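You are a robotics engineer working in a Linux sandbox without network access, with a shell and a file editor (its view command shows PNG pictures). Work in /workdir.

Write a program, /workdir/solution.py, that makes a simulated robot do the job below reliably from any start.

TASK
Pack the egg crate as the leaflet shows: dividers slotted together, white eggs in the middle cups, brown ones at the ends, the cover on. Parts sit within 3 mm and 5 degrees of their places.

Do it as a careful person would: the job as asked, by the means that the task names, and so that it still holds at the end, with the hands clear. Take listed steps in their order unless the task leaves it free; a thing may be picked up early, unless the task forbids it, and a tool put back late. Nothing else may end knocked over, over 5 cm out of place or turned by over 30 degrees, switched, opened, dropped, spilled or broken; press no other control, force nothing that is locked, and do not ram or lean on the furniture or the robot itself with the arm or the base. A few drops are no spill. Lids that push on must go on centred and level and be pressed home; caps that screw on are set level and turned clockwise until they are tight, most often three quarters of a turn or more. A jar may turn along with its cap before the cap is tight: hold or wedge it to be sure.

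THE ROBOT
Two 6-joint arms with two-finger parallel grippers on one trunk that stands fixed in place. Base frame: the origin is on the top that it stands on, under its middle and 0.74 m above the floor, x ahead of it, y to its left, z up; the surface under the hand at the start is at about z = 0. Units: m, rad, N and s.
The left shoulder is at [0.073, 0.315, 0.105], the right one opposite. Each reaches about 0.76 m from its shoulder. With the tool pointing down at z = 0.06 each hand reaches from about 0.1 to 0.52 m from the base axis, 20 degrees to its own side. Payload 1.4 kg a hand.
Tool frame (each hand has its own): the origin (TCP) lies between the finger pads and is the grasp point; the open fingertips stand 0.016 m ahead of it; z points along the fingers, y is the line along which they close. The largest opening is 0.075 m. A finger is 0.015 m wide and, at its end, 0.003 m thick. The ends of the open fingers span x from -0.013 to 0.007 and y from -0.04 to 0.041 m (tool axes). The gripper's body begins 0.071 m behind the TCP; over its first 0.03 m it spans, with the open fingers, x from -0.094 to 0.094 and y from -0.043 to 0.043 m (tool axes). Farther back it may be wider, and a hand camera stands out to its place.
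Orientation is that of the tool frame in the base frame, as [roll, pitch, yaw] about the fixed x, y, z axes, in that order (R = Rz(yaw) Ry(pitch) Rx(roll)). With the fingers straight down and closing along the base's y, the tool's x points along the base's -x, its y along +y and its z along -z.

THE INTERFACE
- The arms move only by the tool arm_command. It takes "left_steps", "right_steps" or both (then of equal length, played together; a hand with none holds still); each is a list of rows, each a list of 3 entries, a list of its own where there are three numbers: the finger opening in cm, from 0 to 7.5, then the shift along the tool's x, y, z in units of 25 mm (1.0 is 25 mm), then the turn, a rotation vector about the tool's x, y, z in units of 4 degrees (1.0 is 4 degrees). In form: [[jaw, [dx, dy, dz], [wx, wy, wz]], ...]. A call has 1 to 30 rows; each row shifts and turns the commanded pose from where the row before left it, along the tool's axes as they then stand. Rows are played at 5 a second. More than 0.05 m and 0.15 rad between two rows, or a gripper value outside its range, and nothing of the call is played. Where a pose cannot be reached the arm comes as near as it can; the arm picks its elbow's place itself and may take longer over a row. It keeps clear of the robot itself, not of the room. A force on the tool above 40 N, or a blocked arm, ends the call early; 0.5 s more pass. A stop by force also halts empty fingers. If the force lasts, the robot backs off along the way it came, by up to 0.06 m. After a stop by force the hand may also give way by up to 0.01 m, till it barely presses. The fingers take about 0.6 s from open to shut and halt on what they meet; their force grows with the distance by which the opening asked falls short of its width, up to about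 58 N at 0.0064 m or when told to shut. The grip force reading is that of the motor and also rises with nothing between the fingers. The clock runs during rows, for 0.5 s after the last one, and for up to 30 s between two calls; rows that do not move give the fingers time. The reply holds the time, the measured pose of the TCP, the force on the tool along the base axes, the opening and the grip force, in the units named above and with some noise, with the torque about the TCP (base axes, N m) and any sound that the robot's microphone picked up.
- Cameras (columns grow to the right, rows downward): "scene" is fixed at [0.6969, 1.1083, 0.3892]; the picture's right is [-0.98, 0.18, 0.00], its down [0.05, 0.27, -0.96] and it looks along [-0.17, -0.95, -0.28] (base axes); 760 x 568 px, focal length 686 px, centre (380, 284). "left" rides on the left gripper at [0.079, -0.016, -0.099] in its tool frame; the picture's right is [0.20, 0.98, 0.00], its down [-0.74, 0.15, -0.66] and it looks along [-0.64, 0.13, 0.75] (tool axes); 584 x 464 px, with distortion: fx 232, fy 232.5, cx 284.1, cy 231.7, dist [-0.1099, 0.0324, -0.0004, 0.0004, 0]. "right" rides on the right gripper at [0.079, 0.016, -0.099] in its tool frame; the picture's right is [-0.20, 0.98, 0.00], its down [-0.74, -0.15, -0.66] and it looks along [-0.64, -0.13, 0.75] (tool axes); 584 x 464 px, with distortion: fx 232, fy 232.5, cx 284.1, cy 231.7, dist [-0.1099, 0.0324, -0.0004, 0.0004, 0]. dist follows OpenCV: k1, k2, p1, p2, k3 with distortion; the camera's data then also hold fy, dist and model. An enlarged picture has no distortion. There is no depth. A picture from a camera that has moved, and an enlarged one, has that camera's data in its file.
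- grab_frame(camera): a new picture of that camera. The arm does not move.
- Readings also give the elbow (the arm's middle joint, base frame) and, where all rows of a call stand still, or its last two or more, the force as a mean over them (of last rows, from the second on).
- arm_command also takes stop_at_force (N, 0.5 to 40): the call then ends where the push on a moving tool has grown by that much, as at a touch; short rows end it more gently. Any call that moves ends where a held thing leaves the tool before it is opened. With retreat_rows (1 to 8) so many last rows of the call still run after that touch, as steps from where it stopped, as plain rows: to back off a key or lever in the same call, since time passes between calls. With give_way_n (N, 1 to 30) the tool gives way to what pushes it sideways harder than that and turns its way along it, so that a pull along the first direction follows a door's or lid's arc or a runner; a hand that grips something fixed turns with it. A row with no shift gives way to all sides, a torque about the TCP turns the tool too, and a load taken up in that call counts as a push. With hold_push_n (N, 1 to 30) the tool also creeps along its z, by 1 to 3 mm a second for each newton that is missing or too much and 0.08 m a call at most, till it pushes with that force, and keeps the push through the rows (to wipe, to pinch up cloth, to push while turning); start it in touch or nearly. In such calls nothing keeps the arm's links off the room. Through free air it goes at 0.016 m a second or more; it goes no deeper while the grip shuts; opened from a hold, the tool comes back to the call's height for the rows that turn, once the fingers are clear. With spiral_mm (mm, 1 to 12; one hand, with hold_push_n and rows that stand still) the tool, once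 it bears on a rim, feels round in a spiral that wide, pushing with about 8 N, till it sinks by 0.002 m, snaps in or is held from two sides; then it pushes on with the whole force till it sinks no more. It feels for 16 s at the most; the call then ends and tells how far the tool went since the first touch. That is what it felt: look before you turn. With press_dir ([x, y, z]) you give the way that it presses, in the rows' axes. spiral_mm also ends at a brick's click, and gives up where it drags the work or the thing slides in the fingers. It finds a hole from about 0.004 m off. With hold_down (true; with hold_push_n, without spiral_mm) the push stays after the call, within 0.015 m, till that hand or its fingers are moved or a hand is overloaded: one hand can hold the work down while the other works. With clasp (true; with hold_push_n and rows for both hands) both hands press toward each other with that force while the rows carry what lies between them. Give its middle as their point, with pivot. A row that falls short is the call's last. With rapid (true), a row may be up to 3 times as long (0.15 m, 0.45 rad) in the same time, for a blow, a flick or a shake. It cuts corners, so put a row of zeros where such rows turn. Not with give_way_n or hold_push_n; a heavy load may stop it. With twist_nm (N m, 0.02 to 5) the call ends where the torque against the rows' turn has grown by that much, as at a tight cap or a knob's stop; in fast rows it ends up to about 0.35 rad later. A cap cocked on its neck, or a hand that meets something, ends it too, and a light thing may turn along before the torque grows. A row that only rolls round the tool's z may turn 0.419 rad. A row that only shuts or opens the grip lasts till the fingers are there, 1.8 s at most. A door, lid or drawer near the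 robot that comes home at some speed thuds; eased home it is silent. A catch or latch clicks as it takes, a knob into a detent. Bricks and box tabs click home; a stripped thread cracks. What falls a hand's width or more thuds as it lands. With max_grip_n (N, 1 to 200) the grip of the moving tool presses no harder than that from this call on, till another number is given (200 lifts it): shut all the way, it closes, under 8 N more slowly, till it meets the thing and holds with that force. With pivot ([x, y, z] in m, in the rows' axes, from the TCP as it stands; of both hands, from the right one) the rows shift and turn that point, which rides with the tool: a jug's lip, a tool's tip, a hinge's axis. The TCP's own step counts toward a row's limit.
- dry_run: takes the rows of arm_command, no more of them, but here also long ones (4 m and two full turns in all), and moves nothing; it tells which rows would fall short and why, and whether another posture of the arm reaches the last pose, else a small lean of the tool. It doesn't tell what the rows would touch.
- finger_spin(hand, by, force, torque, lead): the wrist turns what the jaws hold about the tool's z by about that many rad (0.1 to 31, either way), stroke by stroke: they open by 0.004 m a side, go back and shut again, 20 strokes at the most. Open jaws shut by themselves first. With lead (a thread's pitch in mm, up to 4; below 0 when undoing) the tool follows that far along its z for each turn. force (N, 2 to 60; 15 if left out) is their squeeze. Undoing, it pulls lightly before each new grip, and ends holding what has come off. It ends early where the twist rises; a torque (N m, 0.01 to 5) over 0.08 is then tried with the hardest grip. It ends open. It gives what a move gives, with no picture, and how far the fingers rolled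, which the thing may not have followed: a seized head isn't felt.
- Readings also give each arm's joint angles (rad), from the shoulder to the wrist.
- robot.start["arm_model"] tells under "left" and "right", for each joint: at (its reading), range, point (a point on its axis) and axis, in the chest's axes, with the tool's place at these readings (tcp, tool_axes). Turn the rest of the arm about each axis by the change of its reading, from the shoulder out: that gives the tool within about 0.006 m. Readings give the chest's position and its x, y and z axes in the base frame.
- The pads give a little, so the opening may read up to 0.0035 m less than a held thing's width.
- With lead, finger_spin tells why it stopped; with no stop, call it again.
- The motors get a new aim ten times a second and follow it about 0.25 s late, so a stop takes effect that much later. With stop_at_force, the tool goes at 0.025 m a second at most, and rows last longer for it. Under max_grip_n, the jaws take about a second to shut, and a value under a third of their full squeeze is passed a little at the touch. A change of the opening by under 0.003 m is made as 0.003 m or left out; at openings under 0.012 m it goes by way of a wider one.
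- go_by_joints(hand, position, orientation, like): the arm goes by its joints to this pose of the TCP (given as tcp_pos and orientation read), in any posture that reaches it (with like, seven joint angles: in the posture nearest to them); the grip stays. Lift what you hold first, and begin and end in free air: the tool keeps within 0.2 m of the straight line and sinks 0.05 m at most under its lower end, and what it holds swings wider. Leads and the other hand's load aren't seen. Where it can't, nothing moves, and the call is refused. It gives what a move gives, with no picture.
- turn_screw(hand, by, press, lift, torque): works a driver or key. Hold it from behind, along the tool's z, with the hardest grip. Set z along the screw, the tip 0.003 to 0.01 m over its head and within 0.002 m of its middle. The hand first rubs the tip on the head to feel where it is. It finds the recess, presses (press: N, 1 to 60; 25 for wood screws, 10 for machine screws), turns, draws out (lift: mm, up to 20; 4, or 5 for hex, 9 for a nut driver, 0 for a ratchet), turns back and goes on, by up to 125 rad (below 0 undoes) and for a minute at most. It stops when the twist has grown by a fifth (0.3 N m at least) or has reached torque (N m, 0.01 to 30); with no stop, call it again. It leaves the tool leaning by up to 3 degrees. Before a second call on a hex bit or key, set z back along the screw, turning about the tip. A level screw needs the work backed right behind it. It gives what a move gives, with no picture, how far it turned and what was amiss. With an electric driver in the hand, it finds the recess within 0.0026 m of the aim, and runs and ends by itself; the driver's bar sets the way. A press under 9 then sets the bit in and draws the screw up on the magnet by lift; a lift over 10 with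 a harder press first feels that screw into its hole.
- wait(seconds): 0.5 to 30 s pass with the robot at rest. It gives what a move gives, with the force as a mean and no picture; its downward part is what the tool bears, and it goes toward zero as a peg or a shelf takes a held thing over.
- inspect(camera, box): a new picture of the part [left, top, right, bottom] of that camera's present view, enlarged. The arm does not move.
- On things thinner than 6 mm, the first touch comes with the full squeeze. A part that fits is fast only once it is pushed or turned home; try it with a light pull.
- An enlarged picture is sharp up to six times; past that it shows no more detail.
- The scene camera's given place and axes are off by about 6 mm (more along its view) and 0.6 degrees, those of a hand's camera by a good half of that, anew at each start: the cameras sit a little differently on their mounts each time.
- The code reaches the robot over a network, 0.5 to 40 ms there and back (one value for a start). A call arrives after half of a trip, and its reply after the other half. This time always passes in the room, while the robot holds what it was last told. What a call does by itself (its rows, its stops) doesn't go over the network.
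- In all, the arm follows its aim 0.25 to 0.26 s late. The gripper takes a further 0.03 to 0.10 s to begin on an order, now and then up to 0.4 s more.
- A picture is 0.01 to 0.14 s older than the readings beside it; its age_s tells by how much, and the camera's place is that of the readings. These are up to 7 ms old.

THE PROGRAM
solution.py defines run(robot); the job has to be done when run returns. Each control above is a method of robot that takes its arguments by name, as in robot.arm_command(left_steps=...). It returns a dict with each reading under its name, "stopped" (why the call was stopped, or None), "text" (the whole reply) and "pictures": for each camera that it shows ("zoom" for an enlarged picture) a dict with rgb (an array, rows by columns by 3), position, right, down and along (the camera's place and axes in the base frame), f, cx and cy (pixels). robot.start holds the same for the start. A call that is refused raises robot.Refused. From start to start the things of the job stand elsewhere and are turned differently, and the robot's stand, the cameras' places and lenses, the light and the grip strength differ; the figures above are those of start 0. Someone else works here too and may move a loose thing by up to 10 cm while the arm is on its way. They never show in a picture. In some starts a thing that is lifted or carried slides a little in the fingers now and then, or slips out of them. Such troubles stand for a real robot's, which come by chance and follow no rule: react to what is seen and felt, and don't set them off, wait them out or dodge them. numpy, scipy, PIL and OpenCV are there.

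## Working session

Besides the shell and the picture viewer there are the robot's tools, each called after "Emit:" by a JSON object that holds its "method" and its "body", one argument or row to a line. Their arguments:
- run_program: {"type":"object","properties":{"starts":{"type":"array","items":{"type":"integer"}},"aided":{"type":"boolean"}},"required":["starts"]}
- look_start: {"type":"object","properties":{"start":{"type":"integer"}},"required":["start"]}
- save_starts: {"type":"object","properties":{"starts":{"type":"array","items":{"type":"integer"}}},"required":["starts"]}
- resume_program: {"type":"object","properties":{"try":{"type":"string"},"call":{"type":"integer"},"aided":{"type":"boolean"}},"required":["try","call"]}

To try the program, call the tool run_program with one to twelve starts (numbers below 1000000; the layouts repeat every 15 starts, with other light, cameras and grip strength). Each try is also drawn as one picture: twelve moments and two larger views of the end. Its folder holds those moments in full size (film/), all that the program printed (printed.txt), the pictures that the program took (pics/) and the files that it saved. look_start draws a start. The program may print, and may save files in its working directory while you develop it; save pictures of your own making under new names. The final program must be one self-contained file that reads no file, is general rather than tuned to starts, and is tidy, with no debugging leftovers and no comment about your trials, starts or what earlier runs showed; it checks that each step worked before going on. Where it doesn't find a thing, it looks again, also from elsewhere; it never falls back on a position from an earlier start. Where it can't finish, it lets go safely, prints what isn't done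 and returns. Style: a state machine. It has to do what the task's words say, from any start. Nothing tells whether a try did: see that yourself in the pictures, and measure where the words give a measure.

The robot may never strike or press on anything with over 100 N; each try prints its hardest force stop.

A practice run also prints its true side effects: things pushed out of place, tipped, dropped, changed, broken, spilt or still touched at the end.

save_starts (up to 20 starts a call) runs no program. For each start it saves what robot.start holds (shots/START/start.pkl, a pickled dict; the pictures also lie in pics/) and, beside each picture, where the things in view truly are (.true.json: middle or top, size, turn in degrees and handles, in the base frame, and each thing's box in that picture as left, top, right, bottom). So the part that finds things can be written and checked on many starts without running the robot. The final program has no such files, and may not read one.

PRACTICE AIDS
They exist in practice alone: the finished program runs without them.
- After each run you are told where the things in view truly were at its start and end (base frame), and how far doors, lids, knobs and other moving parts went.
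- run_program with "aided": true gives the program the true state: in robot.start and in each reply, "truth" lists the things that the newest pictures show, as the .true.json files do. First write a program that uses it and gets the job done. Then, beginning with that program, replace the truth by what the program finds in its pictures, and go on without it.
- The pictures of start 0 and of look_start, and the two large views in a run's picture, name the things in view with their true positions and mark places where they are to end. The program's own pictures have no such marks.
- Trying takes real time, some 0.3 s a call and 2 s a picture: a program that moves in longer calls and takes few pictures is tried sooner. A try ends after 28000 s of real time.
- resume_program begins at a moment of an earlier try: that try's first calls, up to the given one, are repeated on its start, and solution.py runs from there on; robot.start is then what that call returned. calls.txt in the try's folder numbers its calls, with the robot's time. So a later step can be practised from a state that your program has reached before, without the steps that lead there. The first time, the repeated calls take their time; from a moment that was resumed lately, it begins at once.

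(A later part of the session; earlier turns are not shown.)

```bash
cd /workdir; cat src/08_world.py src/09_find.py src/10_survey.py src/11_plan.py
```

```text
# ---------------------------------------------------------------- the scene

FIT_DOUBT = spread(0.15 * MM, 0.06 * DEG)
EGGS, DIVIDERS = ("brown", "white", "egg"), ("long", "short")


def seat_doubt(kind, T):
    """How closely a thing at pose T follows its slot or cup."""
    if kind in DIVIDERS:
        return turned(spread(mm(1, 0.4, 0.2), np.array([2, 0.1, 0.5]) * DEG), T)
    return spread(0.5 * MM, 1.5 * DEG) if kind in EGGS else resting(1 * MM, 0.5 * DEG)


class World:
    """The robot, its cameras and the things that it knows of. Until a cup of the egg board has been
    seen, a stand-in "egg" sits in it."""

    def __init__(self, robot):
        self.robot, self.chart, self.things = robot, Map(), []
        self.scene = SceneCamera(robot, self.chart)
        self.arms = [Arm(robot, self.chart, name) for name in SIDES]
        self.large = [self.add(name) for name in ("leaflet", "cover", "crate", "board", "rack")]
        self.leaflet, self.cover, self.crate, self.board, self.rack = self.large
        self.slots = [Place(self.rack, kind, T) for kind, T in RACK_SLOTS]
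        self.cups = [Place(self.board, "egg", pose(p=cup)) for cup in BOARD_CUPS]
        self.goals = [Place(self.crate, kind, T) for kind, T in CRATE_SLOTS]
        self.goals += [Place(self.crate, "brown" if cup[0] else "white", pose(p=cup)) for cup in CRATE_CUPS]
        self.goals.append(Place(self.crate, "cover", pose(p=Z * FLOOR_Z)))
        for place in self.slots + self.cups:
            self.seat(self.add(place.kind), place, place.offset)

    def add(self, name):
        self.things.append(Thing(self.chart, name))
        return self.things[-1]

    def seat(self, thing, place, T):
        thing.put(place.holder, T, seat_doubt(thing.name, T), place)

    def named(self, *names):
        return [thing for thing in self.things if thing.name in names and thing.found]

    def occupant(self, place):
        return next((thing for thing in self.things if thing.place is place and thing.found), None)

    def contents(self, thing):
        return [other for other in self.things if other.holder is thing and other.found]

    def whole(self, thing):
        """The shape of a thing with all that sits in it."""
        parts = [Body(part.shape, part.estimate.T) for part in self.contents(thing)]
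        return Group([Body(thing.shape, np.eye(4)), *parts]) if parts else thing.shape

    def standing(self, *but):
        return [thing.body() for thing in self.things if thing.known and thing not in but] + TRUNK

    def obstacles(self, arm, *but):
        """What this arm and its load must keep clear of."""
        return self.standing(arm.load, *but) + [body for other in self.arms if other is not arm for body in other.bodies()]

    def occluders(self, view, *but):
        bodies = self.standing(*but)
        for arm in self.arms:
            if arm.camera is not view.camera:
                bodies += arm.bodies()
            elif arm not in but:
                bodies.append(arm.body())
        return bodies

    def picture(self, camera, body=None, margin=20 * MM):
        """A new view; with a body, enlarged to show just that."""
        if body is None:
            return camera.took(View(self.robot.grab_frame(camera=camera.name)["pictures"][camera.name]))
        whole = copy.copy(camera.whole)
        whole.T = camera.T
        pixels, size = whole.project(apply(body.T, body.shape.corners)), np.array([whole.width, whole.height])
        low, high = np.clip(pixels.min(0), 0, size), np.clip(pixels.max(0), 0, size)
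        half = size / 2 * np.clip(((high - low + 2 * margin * whole.scale(body.at)) / size).max(), 1 / 6, 1)
        middle = np.clip((low + high) / 2, half, size - half)
        box = [int(value) for value in (*(middle - half), *(middle + half))]
        return camera.took(View(self.robot.inspect(camera=camera.name, box=box)["pictures"]["zoom"]))

    def search(self, view, frame, extra=0.0):
        """Finds a thing or a hand in a view, within its doubt and this much more."""
        view.T = view.camera.T
        doubt = self.chart.doubt(frame, view.camera) + extra
        body, contents = frame.body(), [] if frame in self.arms else self.contents(frame)
        others = self.occluders(view, frame, *contents)
        if not contents:
            return search_pose(view, body, doubt, others)
        T = search_pose(view, Body(self.whole(frame), body.T), doubt, others).T
        others += [Body(part.shape, T @ part.estimate.T) for part in contents]
        return fit_pose(view, Body(body.shape, T), 2 * doubt, others, reaches=(2, 1.5), anchor=body.T)

    def accept(self, view, frame, fit, jump=None):
        """Enters a fit into the map. A thing that lies well outside its doubt is taken to have made a `jump`."""
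        noise = np.linalg.inv(fit.info + np.linalg.inv(spread(0.1, 1.0)))
        miss, noise = gap(frame.T, fit.T) + noise @ fit.pull, 9 * noise + FIT_DOUBT
        if jump is not None and miss @ np.linalg.solve(self.chart.doubt(frame, view.camera) + noise, miss) > 25:
            frame.loosen(jump)
        self.chart.update(frame, view.camera, miss, noise)
        view.T = view.camera.T

    def observe(self, view, frame, least=0.5, jump=None):
        """Measures a thing or a hand in a view; tells whether it is there, or None if the view can't tell."""
        fit = self.search(view, frame)
        if jump is not None and fit.support < least + 0.2 and fit.expected:
            wider = self.search(view, frame, jump)
            fit = wider if wider.support > fit.support + 0.05 else fit
        if fit.support >= least:
            self.accept(view, frame, fit, jump)
            return True
        return False if fit.expected >= (30 if frame.name in EGGS else 120) else None


# ---------------------------------------------------------------- finding things anywhere

WOODEN = (WOOD, FLOOR, TEAK, HANDLE)
UNSEEN = -0.3


def table_points(spacing):
    """A grid over the table within reach of the arms."""
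    points = np.array([(x, y, 0) for x in np.arange(-0.25, 1.0, spacing) for y in np.arange(-0.9, 1.1, spacing)])
    return points[np.min([np.linalg.norm(points - shoulder(side), axis=1) for side in SIDES.values()], 0) < 0.9]


class Tones:
    """Two things that a view shows by its colours alone, from -1 (no) to 1 (yes): wood, and anything
    bright that isn't the table. Where known bodies stand, both say little."""

    def __init__(self, view, known):
        u, v = np.meshgrid(np.arange(1, view.width, 3), np.arange(1, view.height, 3))
        rays = view.rays(np.c_[u.ravel(), v.ravel()])
        taken = np.isfinite(cast_all(known, view.eye, rays)[0]).reshape(u.shape)
        taken = cv2.resize(taken.astype(np.uint8), (view.width, view.height), interpolation=cv2.INTER_NEAREST)
        self.free = cv2.dilate(taken, np.ones((5, 5))) == 0
        colour = view.smooth(0.7)
        ground = view.project(table_points(30 * MM))
        ground = np.round(ground[view.inside(ground)]).astype(int)
        seen = colour[ground[:, 1], ground[:, 0]] if len(ground) else COLOURS[:1]
        cool = seen[:, 1] + seen[:, 2]
        self.view, self.table = view, np.median(seen[cool <= np.quantile(cool, 0.35)], axis=0)
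        self.warmth, light = (colour - self.table)[..., 1:].sum(2), colour[..., 0] - self.table[0]
        solid = np.minimum((self.warmth - 0.2) / 0.08, (light + 0.65) / 0.15)
        tones = np.clip(np.dstack([(self.warmth - 0.65) / 0.15, solid]), -1, 1)
        self.image = np.where(self.free[..., None], tones, UNSEEN).astype(np.float32)

    def at(self, points):
        pixels = self.view.project(points)
        return np.where(self.view.inside(pixels, 0)[..., None], sample(self.image, pixels), UNSEEN)


@functools.lru_cache(maxsize=2000)
def pattern(shape, azimuth, elevation):
    """Points on and just around a shape as seen from one side, with weights for their tones."""
    middle = (shape.corners.min(0) + shape.corners.max(0)) / 2
    axes = turn(Z * azimuth) @ turn(-Y * elevation)
    eye, span = middle + 0.6 * axes[:, 0], np.abs((shape.corners - middle) @ axes).max(0)
    pitch = np.clip(math.sqrt(span[1] * span[2]) / 6, 7 * MM, 18 * MM)
    a, b = np.meshgrid(*(np.arange(-half - 1.5 * pitch, half + 2 * pitch, pitch) for half in span[1:]))
    rays = unit(middle + a.reshape(-1, 1) * axes[:, 1] + b.reshape(-1, 1) * axes[:, 2] - eye)
    dist, _, surface = shape.cast(eye, rays)
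    hit = np.isfinite(dist)
    egg, paper = isinstance(shape, EggShape), hit & (surface == PAPER)
    on = hit & (np.isin(surface, WOODEN) | egg)
    near = cv2.dilate((hit & ~paper).reshape(a.shape).astype(np.uint8), np.ones((3, 3))).ravel() > 0
    around = near & (~hit | paper)
    wanted = np.where(paper[:, None], (-1, 0.3), (0, -1) if egg else (-0.65, -0.35))
    weights = np.outer(on, (not egg, egg)) / max(on.sum(), 20) + around[:, None] * wanted / max(around.sum(), 20)
    return (eye + rays * np.where(hit, dist, 0.6)[:, None])[on | around], weights[on | around] / 2


def likely_poses(tones, shape, z, azimuths, spacing, least):
    """Upright poses at which the shape's outline agrees best with the tones, the best first."""
    view = tones.view
    places = table_points(spacing) + Z * z
    middle = Z * (shape.corners[:, 2].min() + shape.corners[:, 2].max()) / 2
    size = np.ptp(shape.corners[:, 0]) / 4
    probes = places[:, None] + middle + size * np.array([0 * X, X, -X, Y, -Y, -Z / 2])
    places = places[(tones.at(probes)[..., int(isinstance(shape, EggShape))] > 0).sum(1) >= 2]
    toward = view.eye - places - middle
    bearing = np.arctan2(toward[:, 1], toward[:, 0])
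    level = np.round(np.arcsin(unit(toward)[:, 2]) / (12 * DEG)).clip(1, 7)
    scores = np.zeros((len(places), len(azimuths)))
    for step, (k, azimuth) in itertools.product(set(level), enumerate(azimuths)):
        points, weights = pattern(shape, azimuth, step * 12 * DEG)
        for part in np.array_split(np.flatnonzero(level == step), len(places) // 20000 + 1):
            if len(part) and len(points):
                turned = points @ turn(np.outer(bearing[part] - azimuth, Z)).swapaxes(1, 2)
                scores[part, k] = (tones.at(turned + places[part, None]) * weights).sum((1, 2))
    found = []
    for i, k in zip(*np.unravel_index(np.argsort(-scores, axis=None)[:600], scores.shape)):
        T = flat(*places[i, :2], bearing[i] - azimuths[k], z)
        if scores[i, k] > least and all(np.linalg.norm(T[:3, 3] - U[:3, 3]) > 1.5 * size or abs(math.remainder(
                yaw_of(T) - yaw_of(U), azimuths[-1] + azimuths[0])) > 0.6 for _, U in found):
            found.append((scores[i, k], T))
    return found


# ---------------------------------------------------------------- the survey

BALL = EggShape(BROWN, 24 * MM, 24 * MM, 0.0)
PUSHED = resting(12 * MM, 6 * DEG)
# The share of its edges that must show for a thing to count as found.
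PROOF = {"leaflet": 0.7, "cover": 0.55, "crate": 0.6, "board": 0.45, "rack": 0.55}


def along_ray(view, point, share):
    """Doubt about a point's distance from the camera."""
    ray = np.r_[point - view.eye, 0, 0, 0] * share
    return np.outer(ray, ray)


class Stance:
    """A guess at how an egg rests on the table, with the support that the views so far give it."""

    def __init__(self, T, doubt=spread(4 * MM, 14 * DEG), support=0.0):
        self.T, self.doubt, self.support = T, doubt, support

    @staticmethod
    def all_at(point):
        lying = [turn(Z * yaw) @ turn(Y * 84 * DEG) for yaw in np.arange(8) * math.pi / 4]
        return [Stance(pose(R, point)) for R in (np.eye(3), *lying)]

    @property
    def merit(self):
        """Counts against an egg that neither stands nor lies."""
        tilt = angle(self.T[:3, 2], Z)
        return self.support - 0.5 * max(0, min(tilt, abs(tilt - 90 * DEG) - 15 * DEG))

    def refined(self, view, shape, others):
        """The guess after this view, set down on the table along the line of sight."""
        doubt = self.doubt + spread(2 * MM, 2 * DEG) + along_ray(view, self.T[:3, 3], 0.03)
        fit = search_pose(view, Body(shape, self.T), doubt, others)
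        if fit.info is None:
            return self
        axis = fit.T[:3, 2]
        R = turn(Z * math.atan2(axis[1], axis[0])) @ turn(Y * angle(axis, Z))
        point = view.on_level(view.project(fit.T[:3, 3]), -shape.support(-R[2:])[0] @ R[2])
        doubt = np.linalg.inv(np.linalg.inv(doubt) + fit.info / 9)
        return Stance(pose(R, point), block_diag(np.diag(mm(4, 4, 1) ** 2), doubt[3:, 3:]), self.support + fit.support)


class Survey:
    """Finds the things in whatever views it is given."""

    def __init__(self, world):
        self.world = world

    def missing(self):
        world = self.world
        names = [thing.name for thing in world.things if not thing.found and thing.name not in EGGS]
        return names + [kind for kind, count in EGG_COUNT.items() for _ in range(count - len(world.named(kind)))]

    def take_in(self, view):
        world = self.world
        if view.camera is not world.scene:
            world.observe(view, view.camera.arm)
        for thing in reversed(world.large):
            if thing.known and thing.holder is Table:
                loose = thing not in (world.board, world.rack)
                if world.observe(view, thing, PROOF[thing.name] - 0.1, PUSHED if loose else None) is False and loose:
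                    thing.found = self.confirm(view.camera, thing, thing.T, world.chart.doubt(thing, view.camera) + PUSHED)
        tones = Tones(view, world.occluders(view))
        for thing in world.large:
            if not thing.found and self.find(tones, thing):
                view.T = view.camera.T
                tones = Tones(view, world.occluders(view))
        if world.board.known and world.named("egg"):
            self.count_eggs(tones)
        if not world.named("egg") and len(world.named(*EGGS)) < sum(EGG_COUNT.values()):
            self.find_strays(Tones(view, world.occluders(view)))

    # ---- the large things

    def find(self, tones, thing):
        world, view = self.world, tones.view
        shape, others = world.whole(thing), world.occluders(view)
        two_sided = thing is world.leaflet or thing is not world.board and world.contents(thing)
        azimuths = tuple((np.arange(30 if two_sided else 15) + 0.5) * 12 * DEG)
        fits = []
        for _, T in likely_poses(tones, shape, self.level(thing), azimuths, 15 * MM, 0.3)[:4]:
            doubt = spread(mm(10, 10, 3), np.array([1.5, 1.5, 6]) * DEG) + along_ray(view, T[:3, 3], 0.05)
            fits.append(search_pose(view, Body(shape, T), doubt, others))
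            if fits[-1].support > 0.8 and thing is not world.rack:
                break
        fits = [fit for fit in fits if fit.support > PROOF[thing.name] - 0.1 and fit.count > 100]
        for fit in sorted(fits, key=lambda fit: -fit.support)[:2]:
            doubt = spread(2 * MM, 1.5 * DEG) + along_ray(view, fit.T[:3, 3], 0.02)
            if self.confirm(view.camera, thing, fit.T, doubt):
                return True
        return False

    def level(self, thing):
        return CRATE_FEET if thing is self.world.crate else 0.0

    def confirm(self, camera, thing, T, doubt):
        """Looks for a large thing about pose T in an enlarged view, and enters it if it is there."""
        world = self.world
        body = Body(world.whole(thing), T)
        view = world.picture(camera, body)
        others = world.occluders(view, thing, *world.contents(thing))
        fit = search_pose(view, body, doubt, others)
        if thing is world.rack:
            flipped = search_pose(view, Body(body.shape, T @ flat(0, 0, math.pi)), doubt, others)
            fit = max(fit, flipped, key=lambda fit: fit.support)
        if fit.support < PROOF[thing.name] or fit.count < 100 or angle(fit.T[:3, 2], Z) > 8 * DEG:
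            return False
        thing.put(Table, flat(*fit.T[:2, 3], yaw_of(fit.T), self.level(thing)), resting(0.1, 20 * DEG))
        world.accept(view, thing, fit)
        return True

    # ---- the eggs

    def colour_of(self, view, point, table):
        """Tells a white egg from a brown one by the colour about its middle."""
        spots = point + np.cross(unit(point - view.eye), DRAWS[:40, :3]) * 5 * MM + Z * 6 * MM
        colours = sample(view.smooth(1.0), view.project(spots)[None])[0] - table
        return "brown" if np.median(colours[:, 1:].sum(1)) > 0.68 else "white"

    def count_eggs(self, tones):
        """Settles, for the cups of the board that show well, what is in them."""
        world = self.world
        if not tones.view.inside(tones.view.project(np.array([egg.at for egg in world.named("egg")])), 20).any():
            return
        view = world.picture(tones.view.camera, Body(world.whole(world.board), world.board.T))
        if not world.observe(view, world.board, 0.4):
            return
        for egg in sorted(world.named("egg"), key=lambda egg: np.linalg.norm(egg.at - view.eye)):
            others, colour = world.occluders(view, egg), self.colour_of(view, egg.at, tones.table)
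            doubt = world.chart.doubt(egg, view.camera) + spread(0.7 * MM, 1 * DEG)
            full = search_pose(view, Body(SHAPES[colour], egg.T), doubt, others)
            empty = fit_pose(view, Body(CUP, egg.T), doubt, world.occluders(view, egg, world.board), (2, 1.5))
            middle_shows = np.isinf(cast_all([body for body in others if body.shape is not world.board.shape],
                                             view.eye, unit(egg.at + mm(0, 0, 6) - view.eye)[None])[0][0])
            if full.support > 0.55 and full.count > 22 and middle_shows:
                egg.name = colour
            elif empty.support > 0.6 and full.support < 0.35:
                world.things.remove(egg)

    def find_strays(self, tones):
        world, taken = self.world, []
        for _, T in likely_poses(tones, BALL, 24 * MM, (math.pi,), 6 * MM, 0.45)[:4]:
            point = T[:3, 3]
            kind = self.colour_of(tones.view, point, tones.table)
            if kind not in self.missing() or any(np.linalg.norm(point - other) < 40 * MM for other in taken):
                continue
            taken.append(point)
            view = world.picture(tones.view.camera, Body(BALL, T))
            others = world.occluders(view)
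            best = max((guess.refined(view, SHAPES[kind], others) for guess in Stance.all_at(point)), key=lambda guess: guess.merit)
            if best.support > 0.6:
                world.add(kind).put(Table, best.T, best.doubt + spread(mm(5, 5, 0), 3 * DEG))


# ---------------------------------------------------------------- choosing holds

class Handling:
    """One way to take a kind of thing. `holds` are tool poses in its frame, each with a cost; `turns` are
    the turns that leave the thing looking the same."""

    def __init__(self, holds, turns, width, opening, release, force, lift, least=1 * MM):
        self.holds, self.costs = np.array([T for T, _ in holds]), np.array([cost for _, cost in holds])
        self.turns = np.array([flat(0, 0, 2 * math.pi * k / turns) for k in range(turns)])
        self.width, self.opening, self.release = width, opening, release
        self.force, self.lift, self.least = force, lift, least


def pinch(tip, R):
    """The tool pose with these axes whose fingertips reach down to this point."""
    return pose(R, tip - R[:, 2] * TIP + Z * 6 * MM * abs(R[2, 0]))


def egg_holds(sideways=0.0, cost=0.0):
    """Across the widest part of the shell, from above to well below it."""
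    holds = []
    for tilt in np.arange(-90, 131, 10) * DEG:
        R = down(0, tilt)
        holds.append((pose(R, mm(0, sideways, 3.5) - R @ mm(-3.5, 0, 8)), cost + 0.3 * abs(tilt)))
    return holds


def tilts(low, high):
    return np.arange(low, high + 1, 5) * DEG


BY_EDGE = Handling([(pinch(mm(x, 0, 9), down(0, tilt)), abs(tilt) + abs(x) / 125)
                    for tilt in tilts(-15, 45) for x in (0, -8, 8, -15, 15)], 2, 4 * MM, 34 * MM, 12 * MM, 200, 55 * MM)
BY_SHELL = Handling(egg_holds(), 24, 43 * MM, 60 * MM, 52 * MM, 14, 55 * MM)
BY_SHELL_TIGHTLY = Handling(egg_holds(cost=1), 24, 43 * MM, 50 * MM, 50 * MM, 14, 55 * MM, least=-4 * MM)
BY_HANDLE = Handling([(pinch(mm(x, 0, 75), down(0, tilt)), abs(tilt - 10 * DEG) + abs(x) / 80)
                      for tilt in tilts(-20, 70) for x in (0, 8, -8, -20)], 2, 16 * MM, 44 * MM, 40 * MM, 200, 45 * MM)
BY_END = Handling([(pinch(mm(x, y, 50), down(math.pi / 2, tilt)), 1.5 + abs(tilt))
                   for tilt in tilts(0, 55) for x in (-101.5, 101.5) for y in (-34, -28, -22, 30, 38)],
                  2, 6 * MM, 30 * MM, 26 * MM, 200, 40 * MM, least=3 * MM)
BY_SLAT = Handling([(pinch(mm(x, 0, 58), down(0, tilt)), 1.2 + abs(tilt) + abs(x) / 200)
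                    for tilt in tilts(0, 65) for x in (-50, -62, -74)], 2, 26 * MM, 48 * MM, 44 * MM, 200, 40 * MM, least=3 * MM)
BY_SIDE = Handling([(pinch(mm(x, y, 56), down(0, tilt)), 1.8 + abs(tilt) + abs(x) / 100)
                    for tilt in tilts(0, 65) for x in (0, -25, -50) for y in (-63.5, 63.5)],
                   2, 22 * MM, 44 * MM, 40 * MM, 200, 40 * MM, least=3 * MM)


class Plan:
    """Which arm takes which thing by which hold, and where it puts it."""

    def __init__(self, cost, arm, thing, handling, hold, place):
        self.cost, self.arm, self.thing, self.handling, self.hold, self.place = cost, arm, thing, handling, hold, place


class Planner:
    """Rates tool poses by the room that the joints and the hand have there."""

    def __init__(self, world):
        self.world, self.failed = world, []

    def rate(self, arm, tools, width, lift, bodies, least, enough=8 * MM):
        """The cost of coming down to each of these tool poses; infinite where it can't be done."""
        shape, tools = tools.shape[:-2], tools.reshape(-1, 4, 4)
        q = arm.joints(tools)
        room = np.minimum(slack(q), slack(arm.joints(pose(p=Z * lift) @ tools)))
        cost, some = np.full(len(tools), np.inf), np.flatnonzero(room > 0.1)
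        for height in (0, 20 * MM, lift):
            if len(some):
                clear = arm.clearance(pose(p=Z * height) @ tools[some], width, bodies, cap=enough + height / 2)
                tight = (enough - np.minimum(clear - height / 4, enough)) / enough
                cost[some] = np.where(clear > least, tight if height == 0 else np.maximum(cost[some], tight), np.inf)
                some = some[clear > least]
        cost[some] += 2 * np.maximum(0, 0.4 - room[some]) + 0.15 * np.abs(q[some, 4:]).sum(1)
        for T in self.failed:
            miss = ((tools[some] - T) * (0.2, 0.2, 0.2, 1)).reshape(-1, 16)
            cost[some] += 0.4 * np.exp(-(miss ** 2).sum(1) / (60 * MM) ** 2)
        return cost.reshape(shape)

    def put_costs(self, arm, thing, handling, holds, place):
        """The cost of putting the thing in a place, for each of the holds and each of its turns."""
        tools = place.T @ handling.turns @ holds[:, None]
        lift = 85 * MM if place.kind == "cover" else handling.lift
        bodies = self.world.standing(thing)
        return self.rate(arm, tools, handling.release, lift, bodies, min(handling.least, 0.0) / 4 + 0.5 * MM)

    def plan(self, thing, handlings, places, steepest=math.pi):
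        """The cheapest way to take a thing to one of these places, each given with a cost; None if there is none."""
        plans = []
        for arm, handling in itertools.product(self.world.arms, handlings):
            holds = handling.turns @ handling.holds[:, None]
            tools = thing.T @ holds
            bodies = self.world.standing(thing) + [thing.body()] * (thing is self.world.cover)
            pick = self.rate(arm, tools, handling.opening, handling.lift, bodies, handling.least)
            pick += 4 * tools[..., 2, 1] ** 2 + np.where(tools[..., 2, 2] > -math.cos(steepest), np.inf, 0)
            some = np.flatnonzero(np.isfinite(pick).any(1))
            for place, extra in places if len(some) else ():
                put = self.put_costs(arm, thing, handling, handling.holds[some], place)
                total = handling.costs[some] + pick[some].min(1) + put.min(1) + extra
                k = some[total.argmin()]
                plans.append(Plan(total.min(), arm, thing, handling, holds[k, pick[k].argmin()], place))
        return min((plan for plan in plans if np.isfinite(plan.cost)), key=lambda plan: plan.cost, default=None)
```

```bash
cd /workdir; cat dev/hooks.py dev/exp9.py dev/exp8.py dev/exp7.py; cat dev/build.sh dev/vm.py dev/lib.py
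```

```text
# ======== DEV HOOKS
import pickle as _pk, time as _tm
np.set_printoptions(precision=2,suppress=True,linewidth=170)
def fmt(d): return '('+' '.join(f'{x*1e3:.1f}' for x in d[:3])+' | '+' '.join(f'{x/DEG:.2f}' for x in d[3:])+')'
def truth_T(th,z=0): return flat(th['centre'][0],th['centre'][1],th['yaw']*DEG,z)
import builtins as _bi
_LOG=open('log.txt','w')
def print(*a,**k): _bi.print(*a,**k,file=_LOG,flush=True)
_N=[0]; OBS=[]; CASES=[]; LAST={}
import sys as _sys, types as _ty
_m=_ty.ModuleType('sol'); _sys.modules['sol']=_m
for _c in (Shape,EggShape,Group,Body): _c.__module__='sol'; setattr(_m,_c.__name__,_c)
_vinit=View.__init__
def _vinit2(self,picture): _vinit(self,picture); self.picture=picture; self.truth=LAST.get('truth')
View.__init__=_vinit2
class Spy:
    def __init__(s,r): s.r=r; s.start=r.start; s.Refused=r.Refused; s.n=0
    def __getattr__(s,k):
        def f(**a):
            out=getattr(s.r,k)(**a); s.n+=1; LAST['n']=s.n
            if out.get('truth'): LAST['any']=out['truth']
            if out.get('pictures'): LAST['truth']=out.get('truth')
            for key in out:
                if any(x in key for x in('sound','heard','reach','short','microphone')): print('   !!',key,out[key])
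            return out
        return f
def true_things(name=''):
    t=LAST.get('truth') or []
    t=t['things'] if isinstance(t,dict) else t
    return [x for x in t if name in x['name']]
def dev_run(body):
    def run(robot):
        t=robot.start.get('truth'); ALL['start']=(t['things'] if isinstance(t,dict) and 'things' in t else t['scene']['things'] if isinstance(t,dict) else t)
        try: body(Spy(robot))
        finally: _pk.dump(OBS,open('obs.pkl','wb')); _pk.dump(CASES,open('cases.pkl','wb'))
    return run
def _draw(view,body,others):
    e=Edges(view,body,others)
    if not hasattr(view,'canvas'): view.canvas=view.rgb.copy()
    if not len(e): return
    px=view.project(apply(body.T,e.points)); f,m=e.search(body.T,1.5,0.6)
    for p,q,mm_ in zip(px,f,m):
        ok=mm_>0.4 and np.linalg.norm(p-q)<1.05
        cv2.circle(view.canvas,(int(p[0]*16),int(p[1]*16)),11,(0,255,0) if ok else (255,0,0),-1,cv2.LINE_AA,4)
def _name(shape):
    for k,v in SHAPES.items():
        if v is shape: return k
    return 'G:'+_name(shape.bodies[0].shape) if isinstance(shape,Group) else 'hand'
_sp=search_pose; SAVE=[1]
def search_pose(view,body,doubt,others=()):
    fit=_sp(view,body,doubt,others)
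    if not hasattr(view,'n'): _N[0]+=1; view.n=_N[0]
    who=_sys._getframe(1).f_code.co_name
    if who!='search': print(f'     {who} v{view.n} {view.camera.name} {_name(body.shape)} at {fit.T[:3,3]*1e3} s{fit.support:.2f} n{fit.count}'+(f' axis {fit.T[:3,2]}' if who=='refined' else ''))
    if who in('confirm','count_eggs','refined') and fit.support>.4 or not hasattr(view,'canvas'):
        _draw(view,Body(body.shape,fit.T),others) if who!='search' else setattr(view,'canvas',view.rgb.copy()); cv2.imwrite(f'v{view.n:03d}.jpg',view.canvas[...,::-1],[1,92])
    return fit
_search=World.search
def _search2(self,view,frame,extra=0.0):
    fit=_search(self,view,frame,extra)
    b=frame.body()
    print(f'   see v{view.n} {view.camera.name} {frame.name}{" wide" if np.any(extra) else ""}: s{fit.support:.2f} n{fit.count} {fmt(gap(b.T,fit.T))}')
    _draw(view,Body(b.shape,fit.T),self.occluders(view,frame))
    cv2.imwrite(f'v{view.n:03d}.jpg',view.canvas[...,::-1],[1,92])
    if SAVE[0]: CASES.append(dict(n=view.n,cam=view.camera.name,pic=view.picture,VT=view.T.copy(),name=frame.name,body=b,fit=fit.T,s=fit.support,doubt=self.chart.doubt(frame,view.camera)+extra,others=self.occluders(view,frame),held=getattr(frame,'holder',None) in self.arms,truth=getattr(view,'truth',None)))
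    return fit
World.search=_search2
_loosen=Thing.loosen
def _loosen2(self,doubt):
    if _sys._getframe(1).f_code.co_name=='accept': print('   JUMP',self.name)
    _loosen(self,doubt)
Thing.loosen=_loosen2
ALL={}
def compare(w):
    t=list(ALL.get('start') or []); out=[]
    for th in w.things:
        if not th.known or th.name in('board','rack') or th.holder is w.rack and th.name=='short': continue
        key={'long':'long div','short':'short div','crate':'egg crate','egg':'hen'}.get(th.name,th.name)
        c=[x for x in t if key in x['name']]
        if not c: out.append(th.name+'?'); continue
        x=min(c,key=lambda x:np.linalg.norm(th.at[:2]-x['centre'][:2])); d=np.linalg.norm(th.at[:2]-x['centre'][:2])*1e3
        if th.name in EGGS: out.append(f"{th.name[0]}{d:.0f}"+('' if th.place else f"(tilt {angle(th.T[:3,2],Z)/DEG:.0f}/{x.get('tilt')} h{math.atan2(th.T[1,2],th.T[0,2])/DEG:.0f})"))
        else: out.append(f"{th.name[:4]} {d:.0f}/{math.remainder(yaw_of(th.T)/DEG-x['yaw'],180):.1f}")
    return ' '.join(out)
_play=Arm.play
VERB=[1]
def _play2(self,aims,**o):
    try: _play(self,aims,**o)
    finally:
        if VERB[0]: print(f'      {self.name[0]} {len(aims)}r at {self.at*1e3} lag {fmt(gap(self.read,self.aim))} F{self.force} w{self.width*1e3:.1f} g{self.squeeze}')
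Arm.play=_play2

def lookout(heading,tilt,lift=-0.45):
    return np.array([heading,lift,math.pi-tilt-1.42-CRANK-lift,1.42,0,0])
def body(robot):
    w=World(robot); sv=Survey(w); VERB[0]=0; t0=_tm.process_time()
    sv.take_in(w.scene.took(w.scene.whole)); print('scene',sv.missing(),_tm.process_time()-t0); n=0
    for k,h in ((0,None),(0,-15),(0,-65),(1,60),(0,35),(1,5),(1,110),(1,-50)):
        arm=w.arms[k]
        if not sv.missing(): break
        q=lookout(inverse_kinematics(arm.read,arm.side)[0] if h is None else h*DEG,(20 if w.leaflet.known else 35)*DEG)
        arm.travel(arm.true_for(forward_kinematics(q,arm.side)[0]),w.obstacles(arm))
        if h is None: continue
        n+=1; sv.take_in(w.picture(arm.camera)); print('VIEW',k,h,sv.missing(),_tm.process_time()-t0)
    open('res.txt','w').write(f'{n} views {_tm.process_time()-t0:.0f}s {sv.missing()} '+compare(w)+'\n')
run=dev_run(body)

def divider_grips(kind):
    grips,costs=[],[]
    for flip in (0,math.pi):
        for tilt in np.arange(-10,46,5)*DEG:
            for x in mm(0,-8,8,-15,15,-22,22):
                R=down(flip,tilt); tip=np.array([x,0,DIVIDER_HEIGHT-17*MM+5*MM*abs(math.sin(tilt))])
                grips.append(pose(R,tip-R@[0,0,TIP])); costs.append(abs(tilt)+abs(x)*8)
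    return np.array(grips),np.array(costs)
def choose(w,arm,thing,grips,costs,targets,wide,lift=45*MM):
    obst=w.obstacles(arm,thing); opts=[]
    pick=thing.T@grips
    up=pose(p=Z*lift)
    s0=np.minimum(slack(arm.joints(pick)),slack(arm.joints(up@pick)))
    for t in targets:
        s=np.minimum(s0,np.minimum(slack(arm.joints(t@grips)),slack(arm.joints(up@t@grips))))
        opts+=[(costs[i]+2*max(0,0.4-s[i]),i,t) for i in np.flatnonzero(s>0.08)]
    for c,i,t in sorted(opts,key=lambda o:o[0]):
        cl=arm.clearance(np.array([pick[i],t@grips[i]]),wide,obst)
        if cl.min()>0.5*MM: print('grip',i,c,cl*1e3); return grips[i],t
    raise Setback('no grip')
def tr():
    t=LAST.get('any') or []; t=t['things'] if isinstance(t,dict) else t
    c=[x for x in t if 'egg crate' in x['name']]
    return [(x['name'][0],x['centre'][2],x['tilt']) for x in t if 'divider' in x['name'] and c and np.linalg.norm(np.array(c[0]['centre'])-x['centre'])<0.06],[(x['centre'][:2],x['yaw']) for x in c]
def true_rel(load,crate,slot):
    t=LAST.get('any') or []; t=t['things'] if isinstance(t,dict) else t
    c=[x for x in t if 'egg crate' in x['name']]; mid=apply(load.T,Z*13*MM)
    d=[x for x in t if load.name+' divider' in x['name'] and np.linalg.norm(mid-x['centre'])<0.025]
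    if not c or not d: return np.full(3,np.nan)
    R=(crate.T@slot)[:3,:3]
    return ((mid-crate.at)-(np.array(d[0]['centre'])-np.array([*c[0]['centre'][:2],CRATE_FEET])))@R*1e3
def wiggle(arm,place,mode,w,slot,tries=14):
    load=arm.load; L=HALF_LENGTH[load.name]; hs=[]; errs=[]; blocked=0; lag=1*MM; target=place; stuck=False; touch=None
    push=(2.5*MM,3.5*MM)[mode]
    while blocked<tries and len(hs)<60:
        rel=inv(place)@load.T; height=rel[2,3]; hs.append(round(height*1e3)); errs.append(true_rel(load,w.crate,slot))
        print('   wig',fmt(gap(np.eye(4),rel)),arm.force[2],f'lag {lag*1e3:.1f}',errs[-1],tr()[0],stuck)
        if height<2.5*MM: return hs,np.nanmean(errs,0)
        new=target
        if stuck:
            blocked+=1; touch=height if touch is None else max(0.5*(touch+height),touch-0.3*MM)
            d=DRAWS[blocked,:3]*min(blocked/8,1)*mm(.9,.5,.35); new=place@flat(d[0],d[1],d[2]/L)
            goal=touch-push
        else: goal=max(height-(6*MM if height>23*MM or height<9*MM else push),-1*MM)
        miss=0.5*gap(load.T,target)+gap(target,new); target=new; miss[2]=0
        aim=nudged(arm.aim,gap(arm.T,nudged(load.T,miss)@inv(load.estimate.T))); aim[2,3]=arm.read[2,3]+goal-height-lag
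        arm.play([shifted(aim,Z*h*12*MM) for h in((1,1,1,.6,.3,0,0) if stuck else(.1,0,0))])
        now=(inv(place)@load.T)[2,3]
        stuck=bool(now-goal>push*0.55 and now<18.5*MM)
        if not stuck and now>18*MM: lag+=0.7*(now-goal)
        if stuck and now<10*MM and arm.force[2]<1.5: lag+=1*MM; stuck=False
    return hs+['FAIL'],np.nanmean(errs,0)
def body(robot):
    w=truth_world(robot); arm=w.arms[0]; VERB[0]=0; res=[]; rng=np.random.default_rng(1)
    v=w.scene.took(View(robot.start['pictures']['scene']))
    for t in (w.crate,w.cover,w.rack,w.board): w.observe(v,t)
    v=arm.camera.took(View(robot.start['pictures']['left'])); w.observe(v,arm)
    for n,d in enumerate(w.dividers[:2]):
        slot=CRATE_SLOTS[n][1]
        G,t=choose(w,arm,d,*divider_grips(d.name),[w.crate.T@slot@flat(0,0,a,0*MM) for a in(0,math.pi)],12*MM)
        slot=inv(w.crate.T)@t
        arm.jaw=22*MM
        arm.travel(shifted(d.T@G,Z*35*MM),w.obstacles(arm))
        v=w.picture(arm.camera); w.observe(v,w.rack); w.observe(v,arm); w.observe(v,d)
        arm.move(d.T@G); arm.settle(d.T@G,1.5*MM,0.6*DEG,3)
        v=w.picture(arm.camera); w.observe(v,w.rack); w.observe(v,d)
        arm.grip(0)
        H=inv(arm.T)@d.T; H[:3,:3]=swing(H[:3,1],Y*np.sign(H[1,1]))@H[:3,:3]; H[1,3]=0; d.put(arm,H,spread(mm(1,.3,1),np.array([.6,.7,.3])*DEG)); arm.load=d
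        print('width',arm.width); arm.rise(40*MM); print('width',arm.width)
        v=w.picture(arm.camera,[d]); w.observe(v,d,0.4)
        goal=lambda h: shifted(w.crate.T@slot,Z*h)@inv(d.estimate.T)
        top=19*MM if n==0 else 26*MM
        arm.travel(goal(top+20*MM),w.obstacles(arm))
        v=w.picture(arm.camera); w.observe(v,w.crate)
        for trial in range(10):
            mode=trial%2
            arm.move(goal(top+5*MM)); arm.settle(goal(top+5*MM),1.5*MM,0.4*DEG,2)
            v=w.picture(arm.camera); w.crate.loosen(resting(1*MM,.3*DEG)); w.observe(v,w.crate); w.observe(v,d,0.4)
            b=rng.normal(size=3)*.5 if trial%2==0 else b
            hs,err=wiggle(arm,w.crate.T@slot,mode,w,slot)
            res.append((d.name,mode,err.round(1),' '.join(map(str,hs)),tr()[0])); open('res.txt','w').write('\n'.join(' '.join(map(str,r)) for r in res)+'\n')
            if trial>=5 and hs[-1]!='FAIL' or trial==9: break
            arm.aim=arm.read; arm.rise(top+5*MM,5*MM)
            if hs[-1]=='FAIL' and n==0:
                side=shifted(goal(22*MM),(w.crate.T@slot)[:3,1]*7*MM); arm.move(side); arm.settle(side,1.5*MM,.3*DEG,2); arm.rise(-19*MM,4*MM); print('level',arm.force,fmt(gap(np.eye(4),inv(w.crate.T@slot)@d.T)),tr()); arm.rise(22*MM); print(tr())
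        arm.grip(12*MM); arm.load=None; d.put(w.crate,slot,spread(mm(.6,.4,.3),np.array([1.5,.2,.3])*DEG)); arm.rise(45*MM)
    open('res.txt','w').write('\n'.join(' '.join(map(str,r)) for r in res)+'\n')
run=dev_run(body)

def divider_grips(kind):
    grips,costs=[],[]
    for flip in (0,math.pi):
        for tilt in np.arange(-10,46,5)*DEG:
            for x in mm(0,-8,8,-15,15,-22,22):
                R=down(flip,tilt); tip=np.array([x,0,DIVIDER_HEIGHT-17*MM+5*MM*abs(math.sin(tilt))])
                grips.append(pose(R,tip-R@[0,0,TIP])); costs.append(abs(tilt)+abs(x)*8)
    return np.array(grips),np.array(costs)
def choose(w,arm,thing,grips,costs,targets,wide,lift=45*MM):
    obst=w.obstacles(arm,thing); opts=[]
    pick=thing.T@grips
    up=pose(p=Z*lift)
    s0=np.minimum(slack(arm.joints(pick)),slack(arm.joints(up@pick)))
    for t in targets:
        s=np.minimum(s0,np.minimum(slack(arm.joints(t@grips)),slack(arm.joints(up@t@grips))))
        opts+=[(costs[i]+2*max(0,0.4-s[i]),i,t) for i in np.flatnonzero(s>0.08)]
    for c,i,t in sorted(opts,key=lambda o:o[0]):
        cl=arm.clearance(np.array([pick[i],t@grips[i]]),wide,obst)
        if cl.min()>1.5*MM: print('grip',i,c,cl*1e3); return grips[i],t
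    raise Setback('no grip')

def peck(arm,place,depth,tries,lift=7*MM):
    load=arm.load; reach,blocked,sank=6*MM,0,1
    for k in range(tries):
        miss=gap(load.T,place); height=-miss[2]
        print('   peck',k,fmt(gap(np.eye(4),inv(place)@load.T)),arm.force[2],'reach',reach)
        if height<depth: return True
        stuck=sank<1.5*MM
        if stuck:
            blocked+=1; reach+=1.2*MM*(arm.force[2]<1.5 and reach<10*MM)-1*MM*(arm.force[2]>4)
        if blocked>3: miss[:2]+=DRAWS[k,:2]*0.7*MM
        miss*=0.6; miss[2]=0
        turned=nudged(load.T,miss)@inv(load.estimate.T)
        aim=nudged(arm.aim,gap(arm.T,turned)); aim[2,3]=arm.read[2,3]-reach
        arm.play([shifted(aim,Z*h*(reach+3*MM)) for h in((1,1,.6,.3,0,0) if stuck else(.2,0,0))])
        sank=height+gap(load.T,place)[2]
    return False

ALPHAS=np.arange(-70,131,10)*DEG
def egg_holds():
    return np.array([[pose(R,Z*3.5*MM-R@mm(-3.5,0,8)) for R in (down(h*15*DEG,a) for h in range(24))] for a in ALPHAS])
def hold_costs(w,arm,egg,T,width):
    H=(T@HOLDS).reshape(-1,4,4); s=np.minimum(slack(arm.joints(H)),slack(arm.joints(pose(p=Z*45*MM)@H)))
    cost=np.full(len(H),np.inf); ok=np.flatnonzero(s>0.06)
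    if len(ok):
        cl=arm.clearance(H[ok],width,w.obstacles(arm,egg),cap=8*MM)
        cost[ok]=np.where(cl>0.5*MM,(8*MM-cl)*100+2*np.maximum(0,0.4-s[ok])+0.15*np.abs(arm.joints(H[ok])[:,5]),np.inf)
    return cost.reshape(len(ALPHAS),-1)
HOLDS=egg_holds()
def tilt_of(T): return T[:2,2]/DEG
def body(robot):
    w=truth_world(robot); arm=w.arms[0]; VERB[0]=0
    v=w.scene.took(View(robot.start['pictures']['scene']))
    for t in (w.crate,w.cover,w.rack,w.board): w.observe(v,t)
    v=arm.camera.took(View(robot.start['pictures']['left'])); w.observe(v,arm)
    for n,d in enumerate(w.dividers):
        slot=CRATE_SLOTS[n][1]
        G,t=choose(w,arm,d,*divider_grips(d.name),[w.crate.T@slot@flat(0,0,a,5*MM) for a in(0,math.pi)],14*MM)
        slot=inv(w.crate.T)@t@flat(0,0,0,-5*MM)
        arm.jaw=22*MM
        arm.travel(shifted(d.T@G,Z*35*MM),w.obstacles(arm))
        v=w.picture(arm.camera); w.observe(v,w.rack); w.observe(v,arm); w.observe(v,d)
        arm.move(d.T@G); arm.settle(d.T@G,1.5*MM,0.6*DEG,3)
        v=w.picture(arm.camera); w.observe(v,w.rack); w.observe(v,d)
        arm.grip(0)
        H=inv(arm.T)@d.T; H[:3,:3]=swing(H[:3,1],Y*np.sign(H[1,1]))@H[:3,:3]; H[1,3]=0; d.put(arm,H,spread(mm(1,.3,1),np.array([.6,.7,.3])*DEG)); arm.load=d
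        arm.rise(40*MM)
        v=w.picture(arm.camera,[d]); w.observe(v,d,0.4)
        goal=lambda h: shifted(w.crate.T@slot,Z*h)@inv(d.estimate.T)
        top=16*MM if n==0 else 26*MM
        arm.travel(goal(top+20*MM),w.obstacles(arm))
        v=w.picture(arm.camera); w.observe(v,w.crate)
        for rnd in range(4):
            arm.move(goal(top+5*MM)); arm.settle(goal(top+5*MM),1.5*MM,0.4*DEG,2)
            v=w.picture(arm.camera); w.observe(v,w.crate); w.observe(v,d,0.4)
            if peck(arm,w.crate.T@slot,6*MM,16): break
            arm.rise(15*MM)
        arm.grip(14*MM); arm.load=None; d.put(w.crate,slot,spread(mm(.6,.4,.3),np.array([1.5,.2,.3])*DEG)); arm.rise(45*MM)
        v=w.picture(arm.camera); w.observe(v,w.crate); w.observe(v,d)
    free={'white':[2,3],'brown':[0,1,4,5]}
    for n,e in enumerate(sorted(w.eggs,key=lambda e:e.name!='white')):
        cup=pose(p=CRATE_CUPS[free[e.name].pop(0)])
        a=hold_costs(w,arm,e,e.T,58*MM); b=hold_costs(w,arm,e,w.crate.T@cup,52*MM)
        i=(a.min(1)+b.min(1)+np.abs(ALPHAS)).argmin(); G=HOLDS[i,a[i].argmin()]; P=HOLDS[i,b[i].argmin()]
        print('EGG',n,e.name,ALPHAS[i]/DEG,a[i].min(),b[i].min())
        arm.jaw=58*MM
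        arm.travel(shifted(e.T@G,Z*45*MM),w.obstacles(arm))
        v=w.picture(arm.camera); w.observe(v,w.board); w.observe(v,e)
        arm.move(e.T@G); arm.settle(e.T@G,1.2*MM,0.8*DEG,3)
        v=w.picture(arm.camera); w.observe(v,w.board); w.observe(v,e)
        arm.settle(e.T@G,1.2*MM,0.8*DEG,2); print('at grip',fmt(gap(np.eye(4),inv(arm.T)@e.T@G)))
        arm.grip(0,(8,12,16)[n%3]); print('w',arm.width,arm.squeeze)
        H=inv(arm.T)@e.T; e.put(arm,H,spread(1.5*MM,3*DEG)); arm.load=e
        arm.rise(45*MM); print('w',arm.width,arm.squeeze)
        v=w.picture(arm.camera,[e]); w.observe(v,e); print('held',tilt_of(e.T),[t['tilt'] for t in true_things('egg') if t['centre'][2]>0.06])
        v=w.picture(w.scene,[e]); w.observe(v,e); print('held',tilt_of(e.T))
        slot=cup@P@inv(G)
        goal=lambda h: shifted(w.crate.T@slot,Z*h)@inv(e.estimate.T)
        arm.travel(goal(45*MM),w.obstacles(arm))
        v=w.picture(arm.camera); w.observe(v,w.crate)
        arm.move(goal(8*MM)); arm.settle(goal(8*MM),1.2*MM,0.6*DEG,2)
        v=w.picture(arm.camera); w.observe(v,w.crate); w.observe(v,e)
        for k in range(3):
            miss=gap(e.T,w.crate.T@slot); print('   put',fmt(-miss),arm.force[2]); miss[2]=0
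            aim=nudged(arm.aim,miss*0.6); aim[2,3]=arm.read[2,3]-6.5*MM; arm.play([between(arm.aim,aim,.5),aim,aim])
        print('   put',fmt(-gap(e.T,w.crate.T@slot)),arm.force[2])
        arm.rise(3*MM)
        arm.grip(52*MM); arm.load=None; e.put(w.crate,cup,spread(1*MM,4*DEG)); arm.rise(45*MM)
        v=w.picture(arm.camera); w.observe(v,w.crate); w.observe(v,e)
        print('placed',tilt_of(e.T),[(t['tilt'],t['centre']) for t in true_things('hen') if np.linalg.norm(e.at-t['centre'])<0.025])
        v=w.picture(w.scene,[e]); w.observe(v,e); print('placed',tilt_of(e.T))
run=dev_run(body)
#!/bin/sh
# usage: build.sh [extra dev files]
cd /workdir; cat src/[01]*.py "$@" > solution.py; python3 -m py_compile solution.py && wc -l solution.py
import sys,glob,cv2
sys.path.insert(0,'/workdir/dev')
from mont import mont
# vm.py run[_start] cols scale n n n
a=sys.argv[1].split('_'); d=sorted(glob.glob(f'/workdir/runs/{int(a[0]):03d}_start{a[1] if len(a)>1 else "*"}'))[0]; ns=[int(x) for x in sys.argv[4:]]
ims=[cv2.imread(f'{d}/v{n:03d}.jpg')[...,::-1] for n in ns]
ims=[i if i.shape[1]==584 else cv2.resize(i,(584,436),interpolation=cv2.INTER_AREA) for i in ims]
mont(ims,int(sys.argv[2]),'/workdir/v/a.png',ns,float(sys.argv[3]))
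import glob,pickle,json,sys,time
for _f in sorted(glob.glob('/workdir/src/[01]*.py')):
    exec(compile(open(_f).read(),_f,'exec'))
sys.path.insert(0,'/workdir/dev')
from mont import mont
np.set_printoptions(precision=3,suppress=True,linewidth=170)
def load_shots(run): return {s['tag']:s for s in pickle.load(open(glob.glob(f'/workdir/runs/{run:03d}_*/shots.pkl')[0],'rb'))}
def draw(view,bodies,k=1,others=(),crop=None,found=True):
    im=cv2.resize(view.rgb,None,fx=k,fy=k,interpolation=cv2.INTER_CUBIC) if k!=1 else view.rgb.copy()
    for b in bodies:
        e=Edges(view,b,[o for o in list(bodies)+list(others) if o is not b])
        if not len(e): continue
        px=view.project(apply(b.T,e.points)); f,m=e.search(b.T,1.5,0.6)
        for p,q,mm in zip(px,f,m):
            ok=mm>0.4 and np.linalg.norm(p-q)<1.05
            c=(p+0.5)*k-0.5
            cv2.circle(im,(int(c[0]*16),int(c[1]*16)),14,(0,255,0) if ok else (255,0,0),-1,cv2.LINE_AA,4)
    if crop: im=im[crop[1]*k:crop[3]*k,crop[0]*k:crop[2]*k]
    return im
def truth_T(th,z=0): return flat(th['centre'][0],th['centre'][1],th['yaw']*DEG,z)
def fmt(d): return f'{np.round(d[:3]*1e3,1)}mm {np.round(d[3:]/DEG,2)}deg'
def calibrate(make,par,items,prior,fixed=(),rounds=4,others=lambda it:(),verbose=True):
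    """items: list of dict(view,T). Bundle-adjust shape parameters."""
    names=[k for k in par if k not in fixed]
    for rnd in range(rounds):
        sh=make(**par); shs=[make(**{**par,k:par[k]+0.002}) for k in names]
        n=len(names); H=np.eye(n)/3**2; g=np.zeros(n)
        for it in items:
            v=it['view']
            f=fit_pose([v],Body(sh,it['T']),prior,others(it),reaches=(4,2,1.5) if rnd<2 else (2,1.5)); it['T']=T=f.T; it['fit']=f
            e=Edges(v,Body(sh,T),others(it)); reach=[5,3,2,1.5,1.5,1.5,1.5,1.5][rnd]
            px,m=e.search(T,reach,0.6); miss,J=e.linearised(T,px)
            eye=apply(inv(T),v.eye); p0=v.project(apply(T,e.points))
            Js=np.column_stack([((v.project(apply(T,s.edges(eye)[0][e.index]))-p0)*e.across).sum(1)/0.002 if len(s.edges(eye)[0])==len(sh.edges(eye)[0]) else np.zeros(len(e)) for s in shs])
            w=m/(1+(miss/(0.5*reach))**2)**2/0.6**2
            A=J.T@(J*w[:,None])+prior; B=J.T@(Js*w[:,None]); C=Js.T@(Js*w[:,None])
            H+=C-B.T@np.linalg.solve(A,B); g+=Js.T@(w*miss)-B.T@np.linalg.solve(A,J.T@(w*miss))
        d=np.linalg.solve(H,g); sd=np.sqrt(np.diag(np.linalg.inv(H)))
        for k,x in zip(names,d): par[k]+=x
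    if verbose:
        print({k:f'{par[k]:.2f}±{s:.2f}' for k,s in zip(names,sd)})
        print([f"{it['fit'].support:.2f}/{it['fit'].misfit:.2f}" for it in items])
    return par
def load_pic(path):
    d=json.load(open(path[:-4]+'.json')); d={k:(np.array(v) if isinstance(v,list) else v) for k,v in d.items()}
    d['rgb']=cv2.imread(path)[...,::-1].copy(); return d
def reading(r,h): return pose(Rotation.from_euler('xyz',r[h+'_orientation']).as_matrix(),r[h+'_tcp_pos'])
def load_start(s):
    d=pickle.load(open(f'/workdir/shots/{s}/start.pkl','rb'))
    d['truth']=json.load(open(f'/workdir/shots/{s}/pics/000_scene.true.json'))['things']; return d
def render(view,bodies,step=2):
    u,v=np.meshgrid(np.arange(0,view.width,step),np.arange(0,view.height,step)); px=np.c_[u.ravel(),v.ravel()]
    d,n,s,i=cast_all(bodies,view.eye,view.rays(px))
    return i.reshape(u.shape),n.reshape(u.shape+(3,))
def outline(view,bodies,im=None):
    i,n=render(view,bodies,1); im=view.rgb.copy() if im is None else im
    e=np.zeros(i.shape,bool); e[1:]|=i[1:]!=i[:-1]; e[:,1:]|=i[:,1:]!=i[:,:-1]
    im[e]=(0,255,0); return im
import types as _ty
_m=_ty.ModuleType('sol'); sys.modules['sol']=_m
for _c in (Shape,EggShape,Group,Body): setattr(_m,_c.__name__,_c)
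def load_cases(run,start=None):
    C=[]
    for f in sorted(glob.glob(f'/workdir/runs/{run:03d}_start{"*" if start is None else start}/cases.pkl')):
        views={}
        for c in pickle.load(open(f,'rb')): c['run']=f.split('/')[-2]; C.append(c)
    return C
def case_view(c):
    v=View(c['pic']); v.T=c['VT']; return v
```

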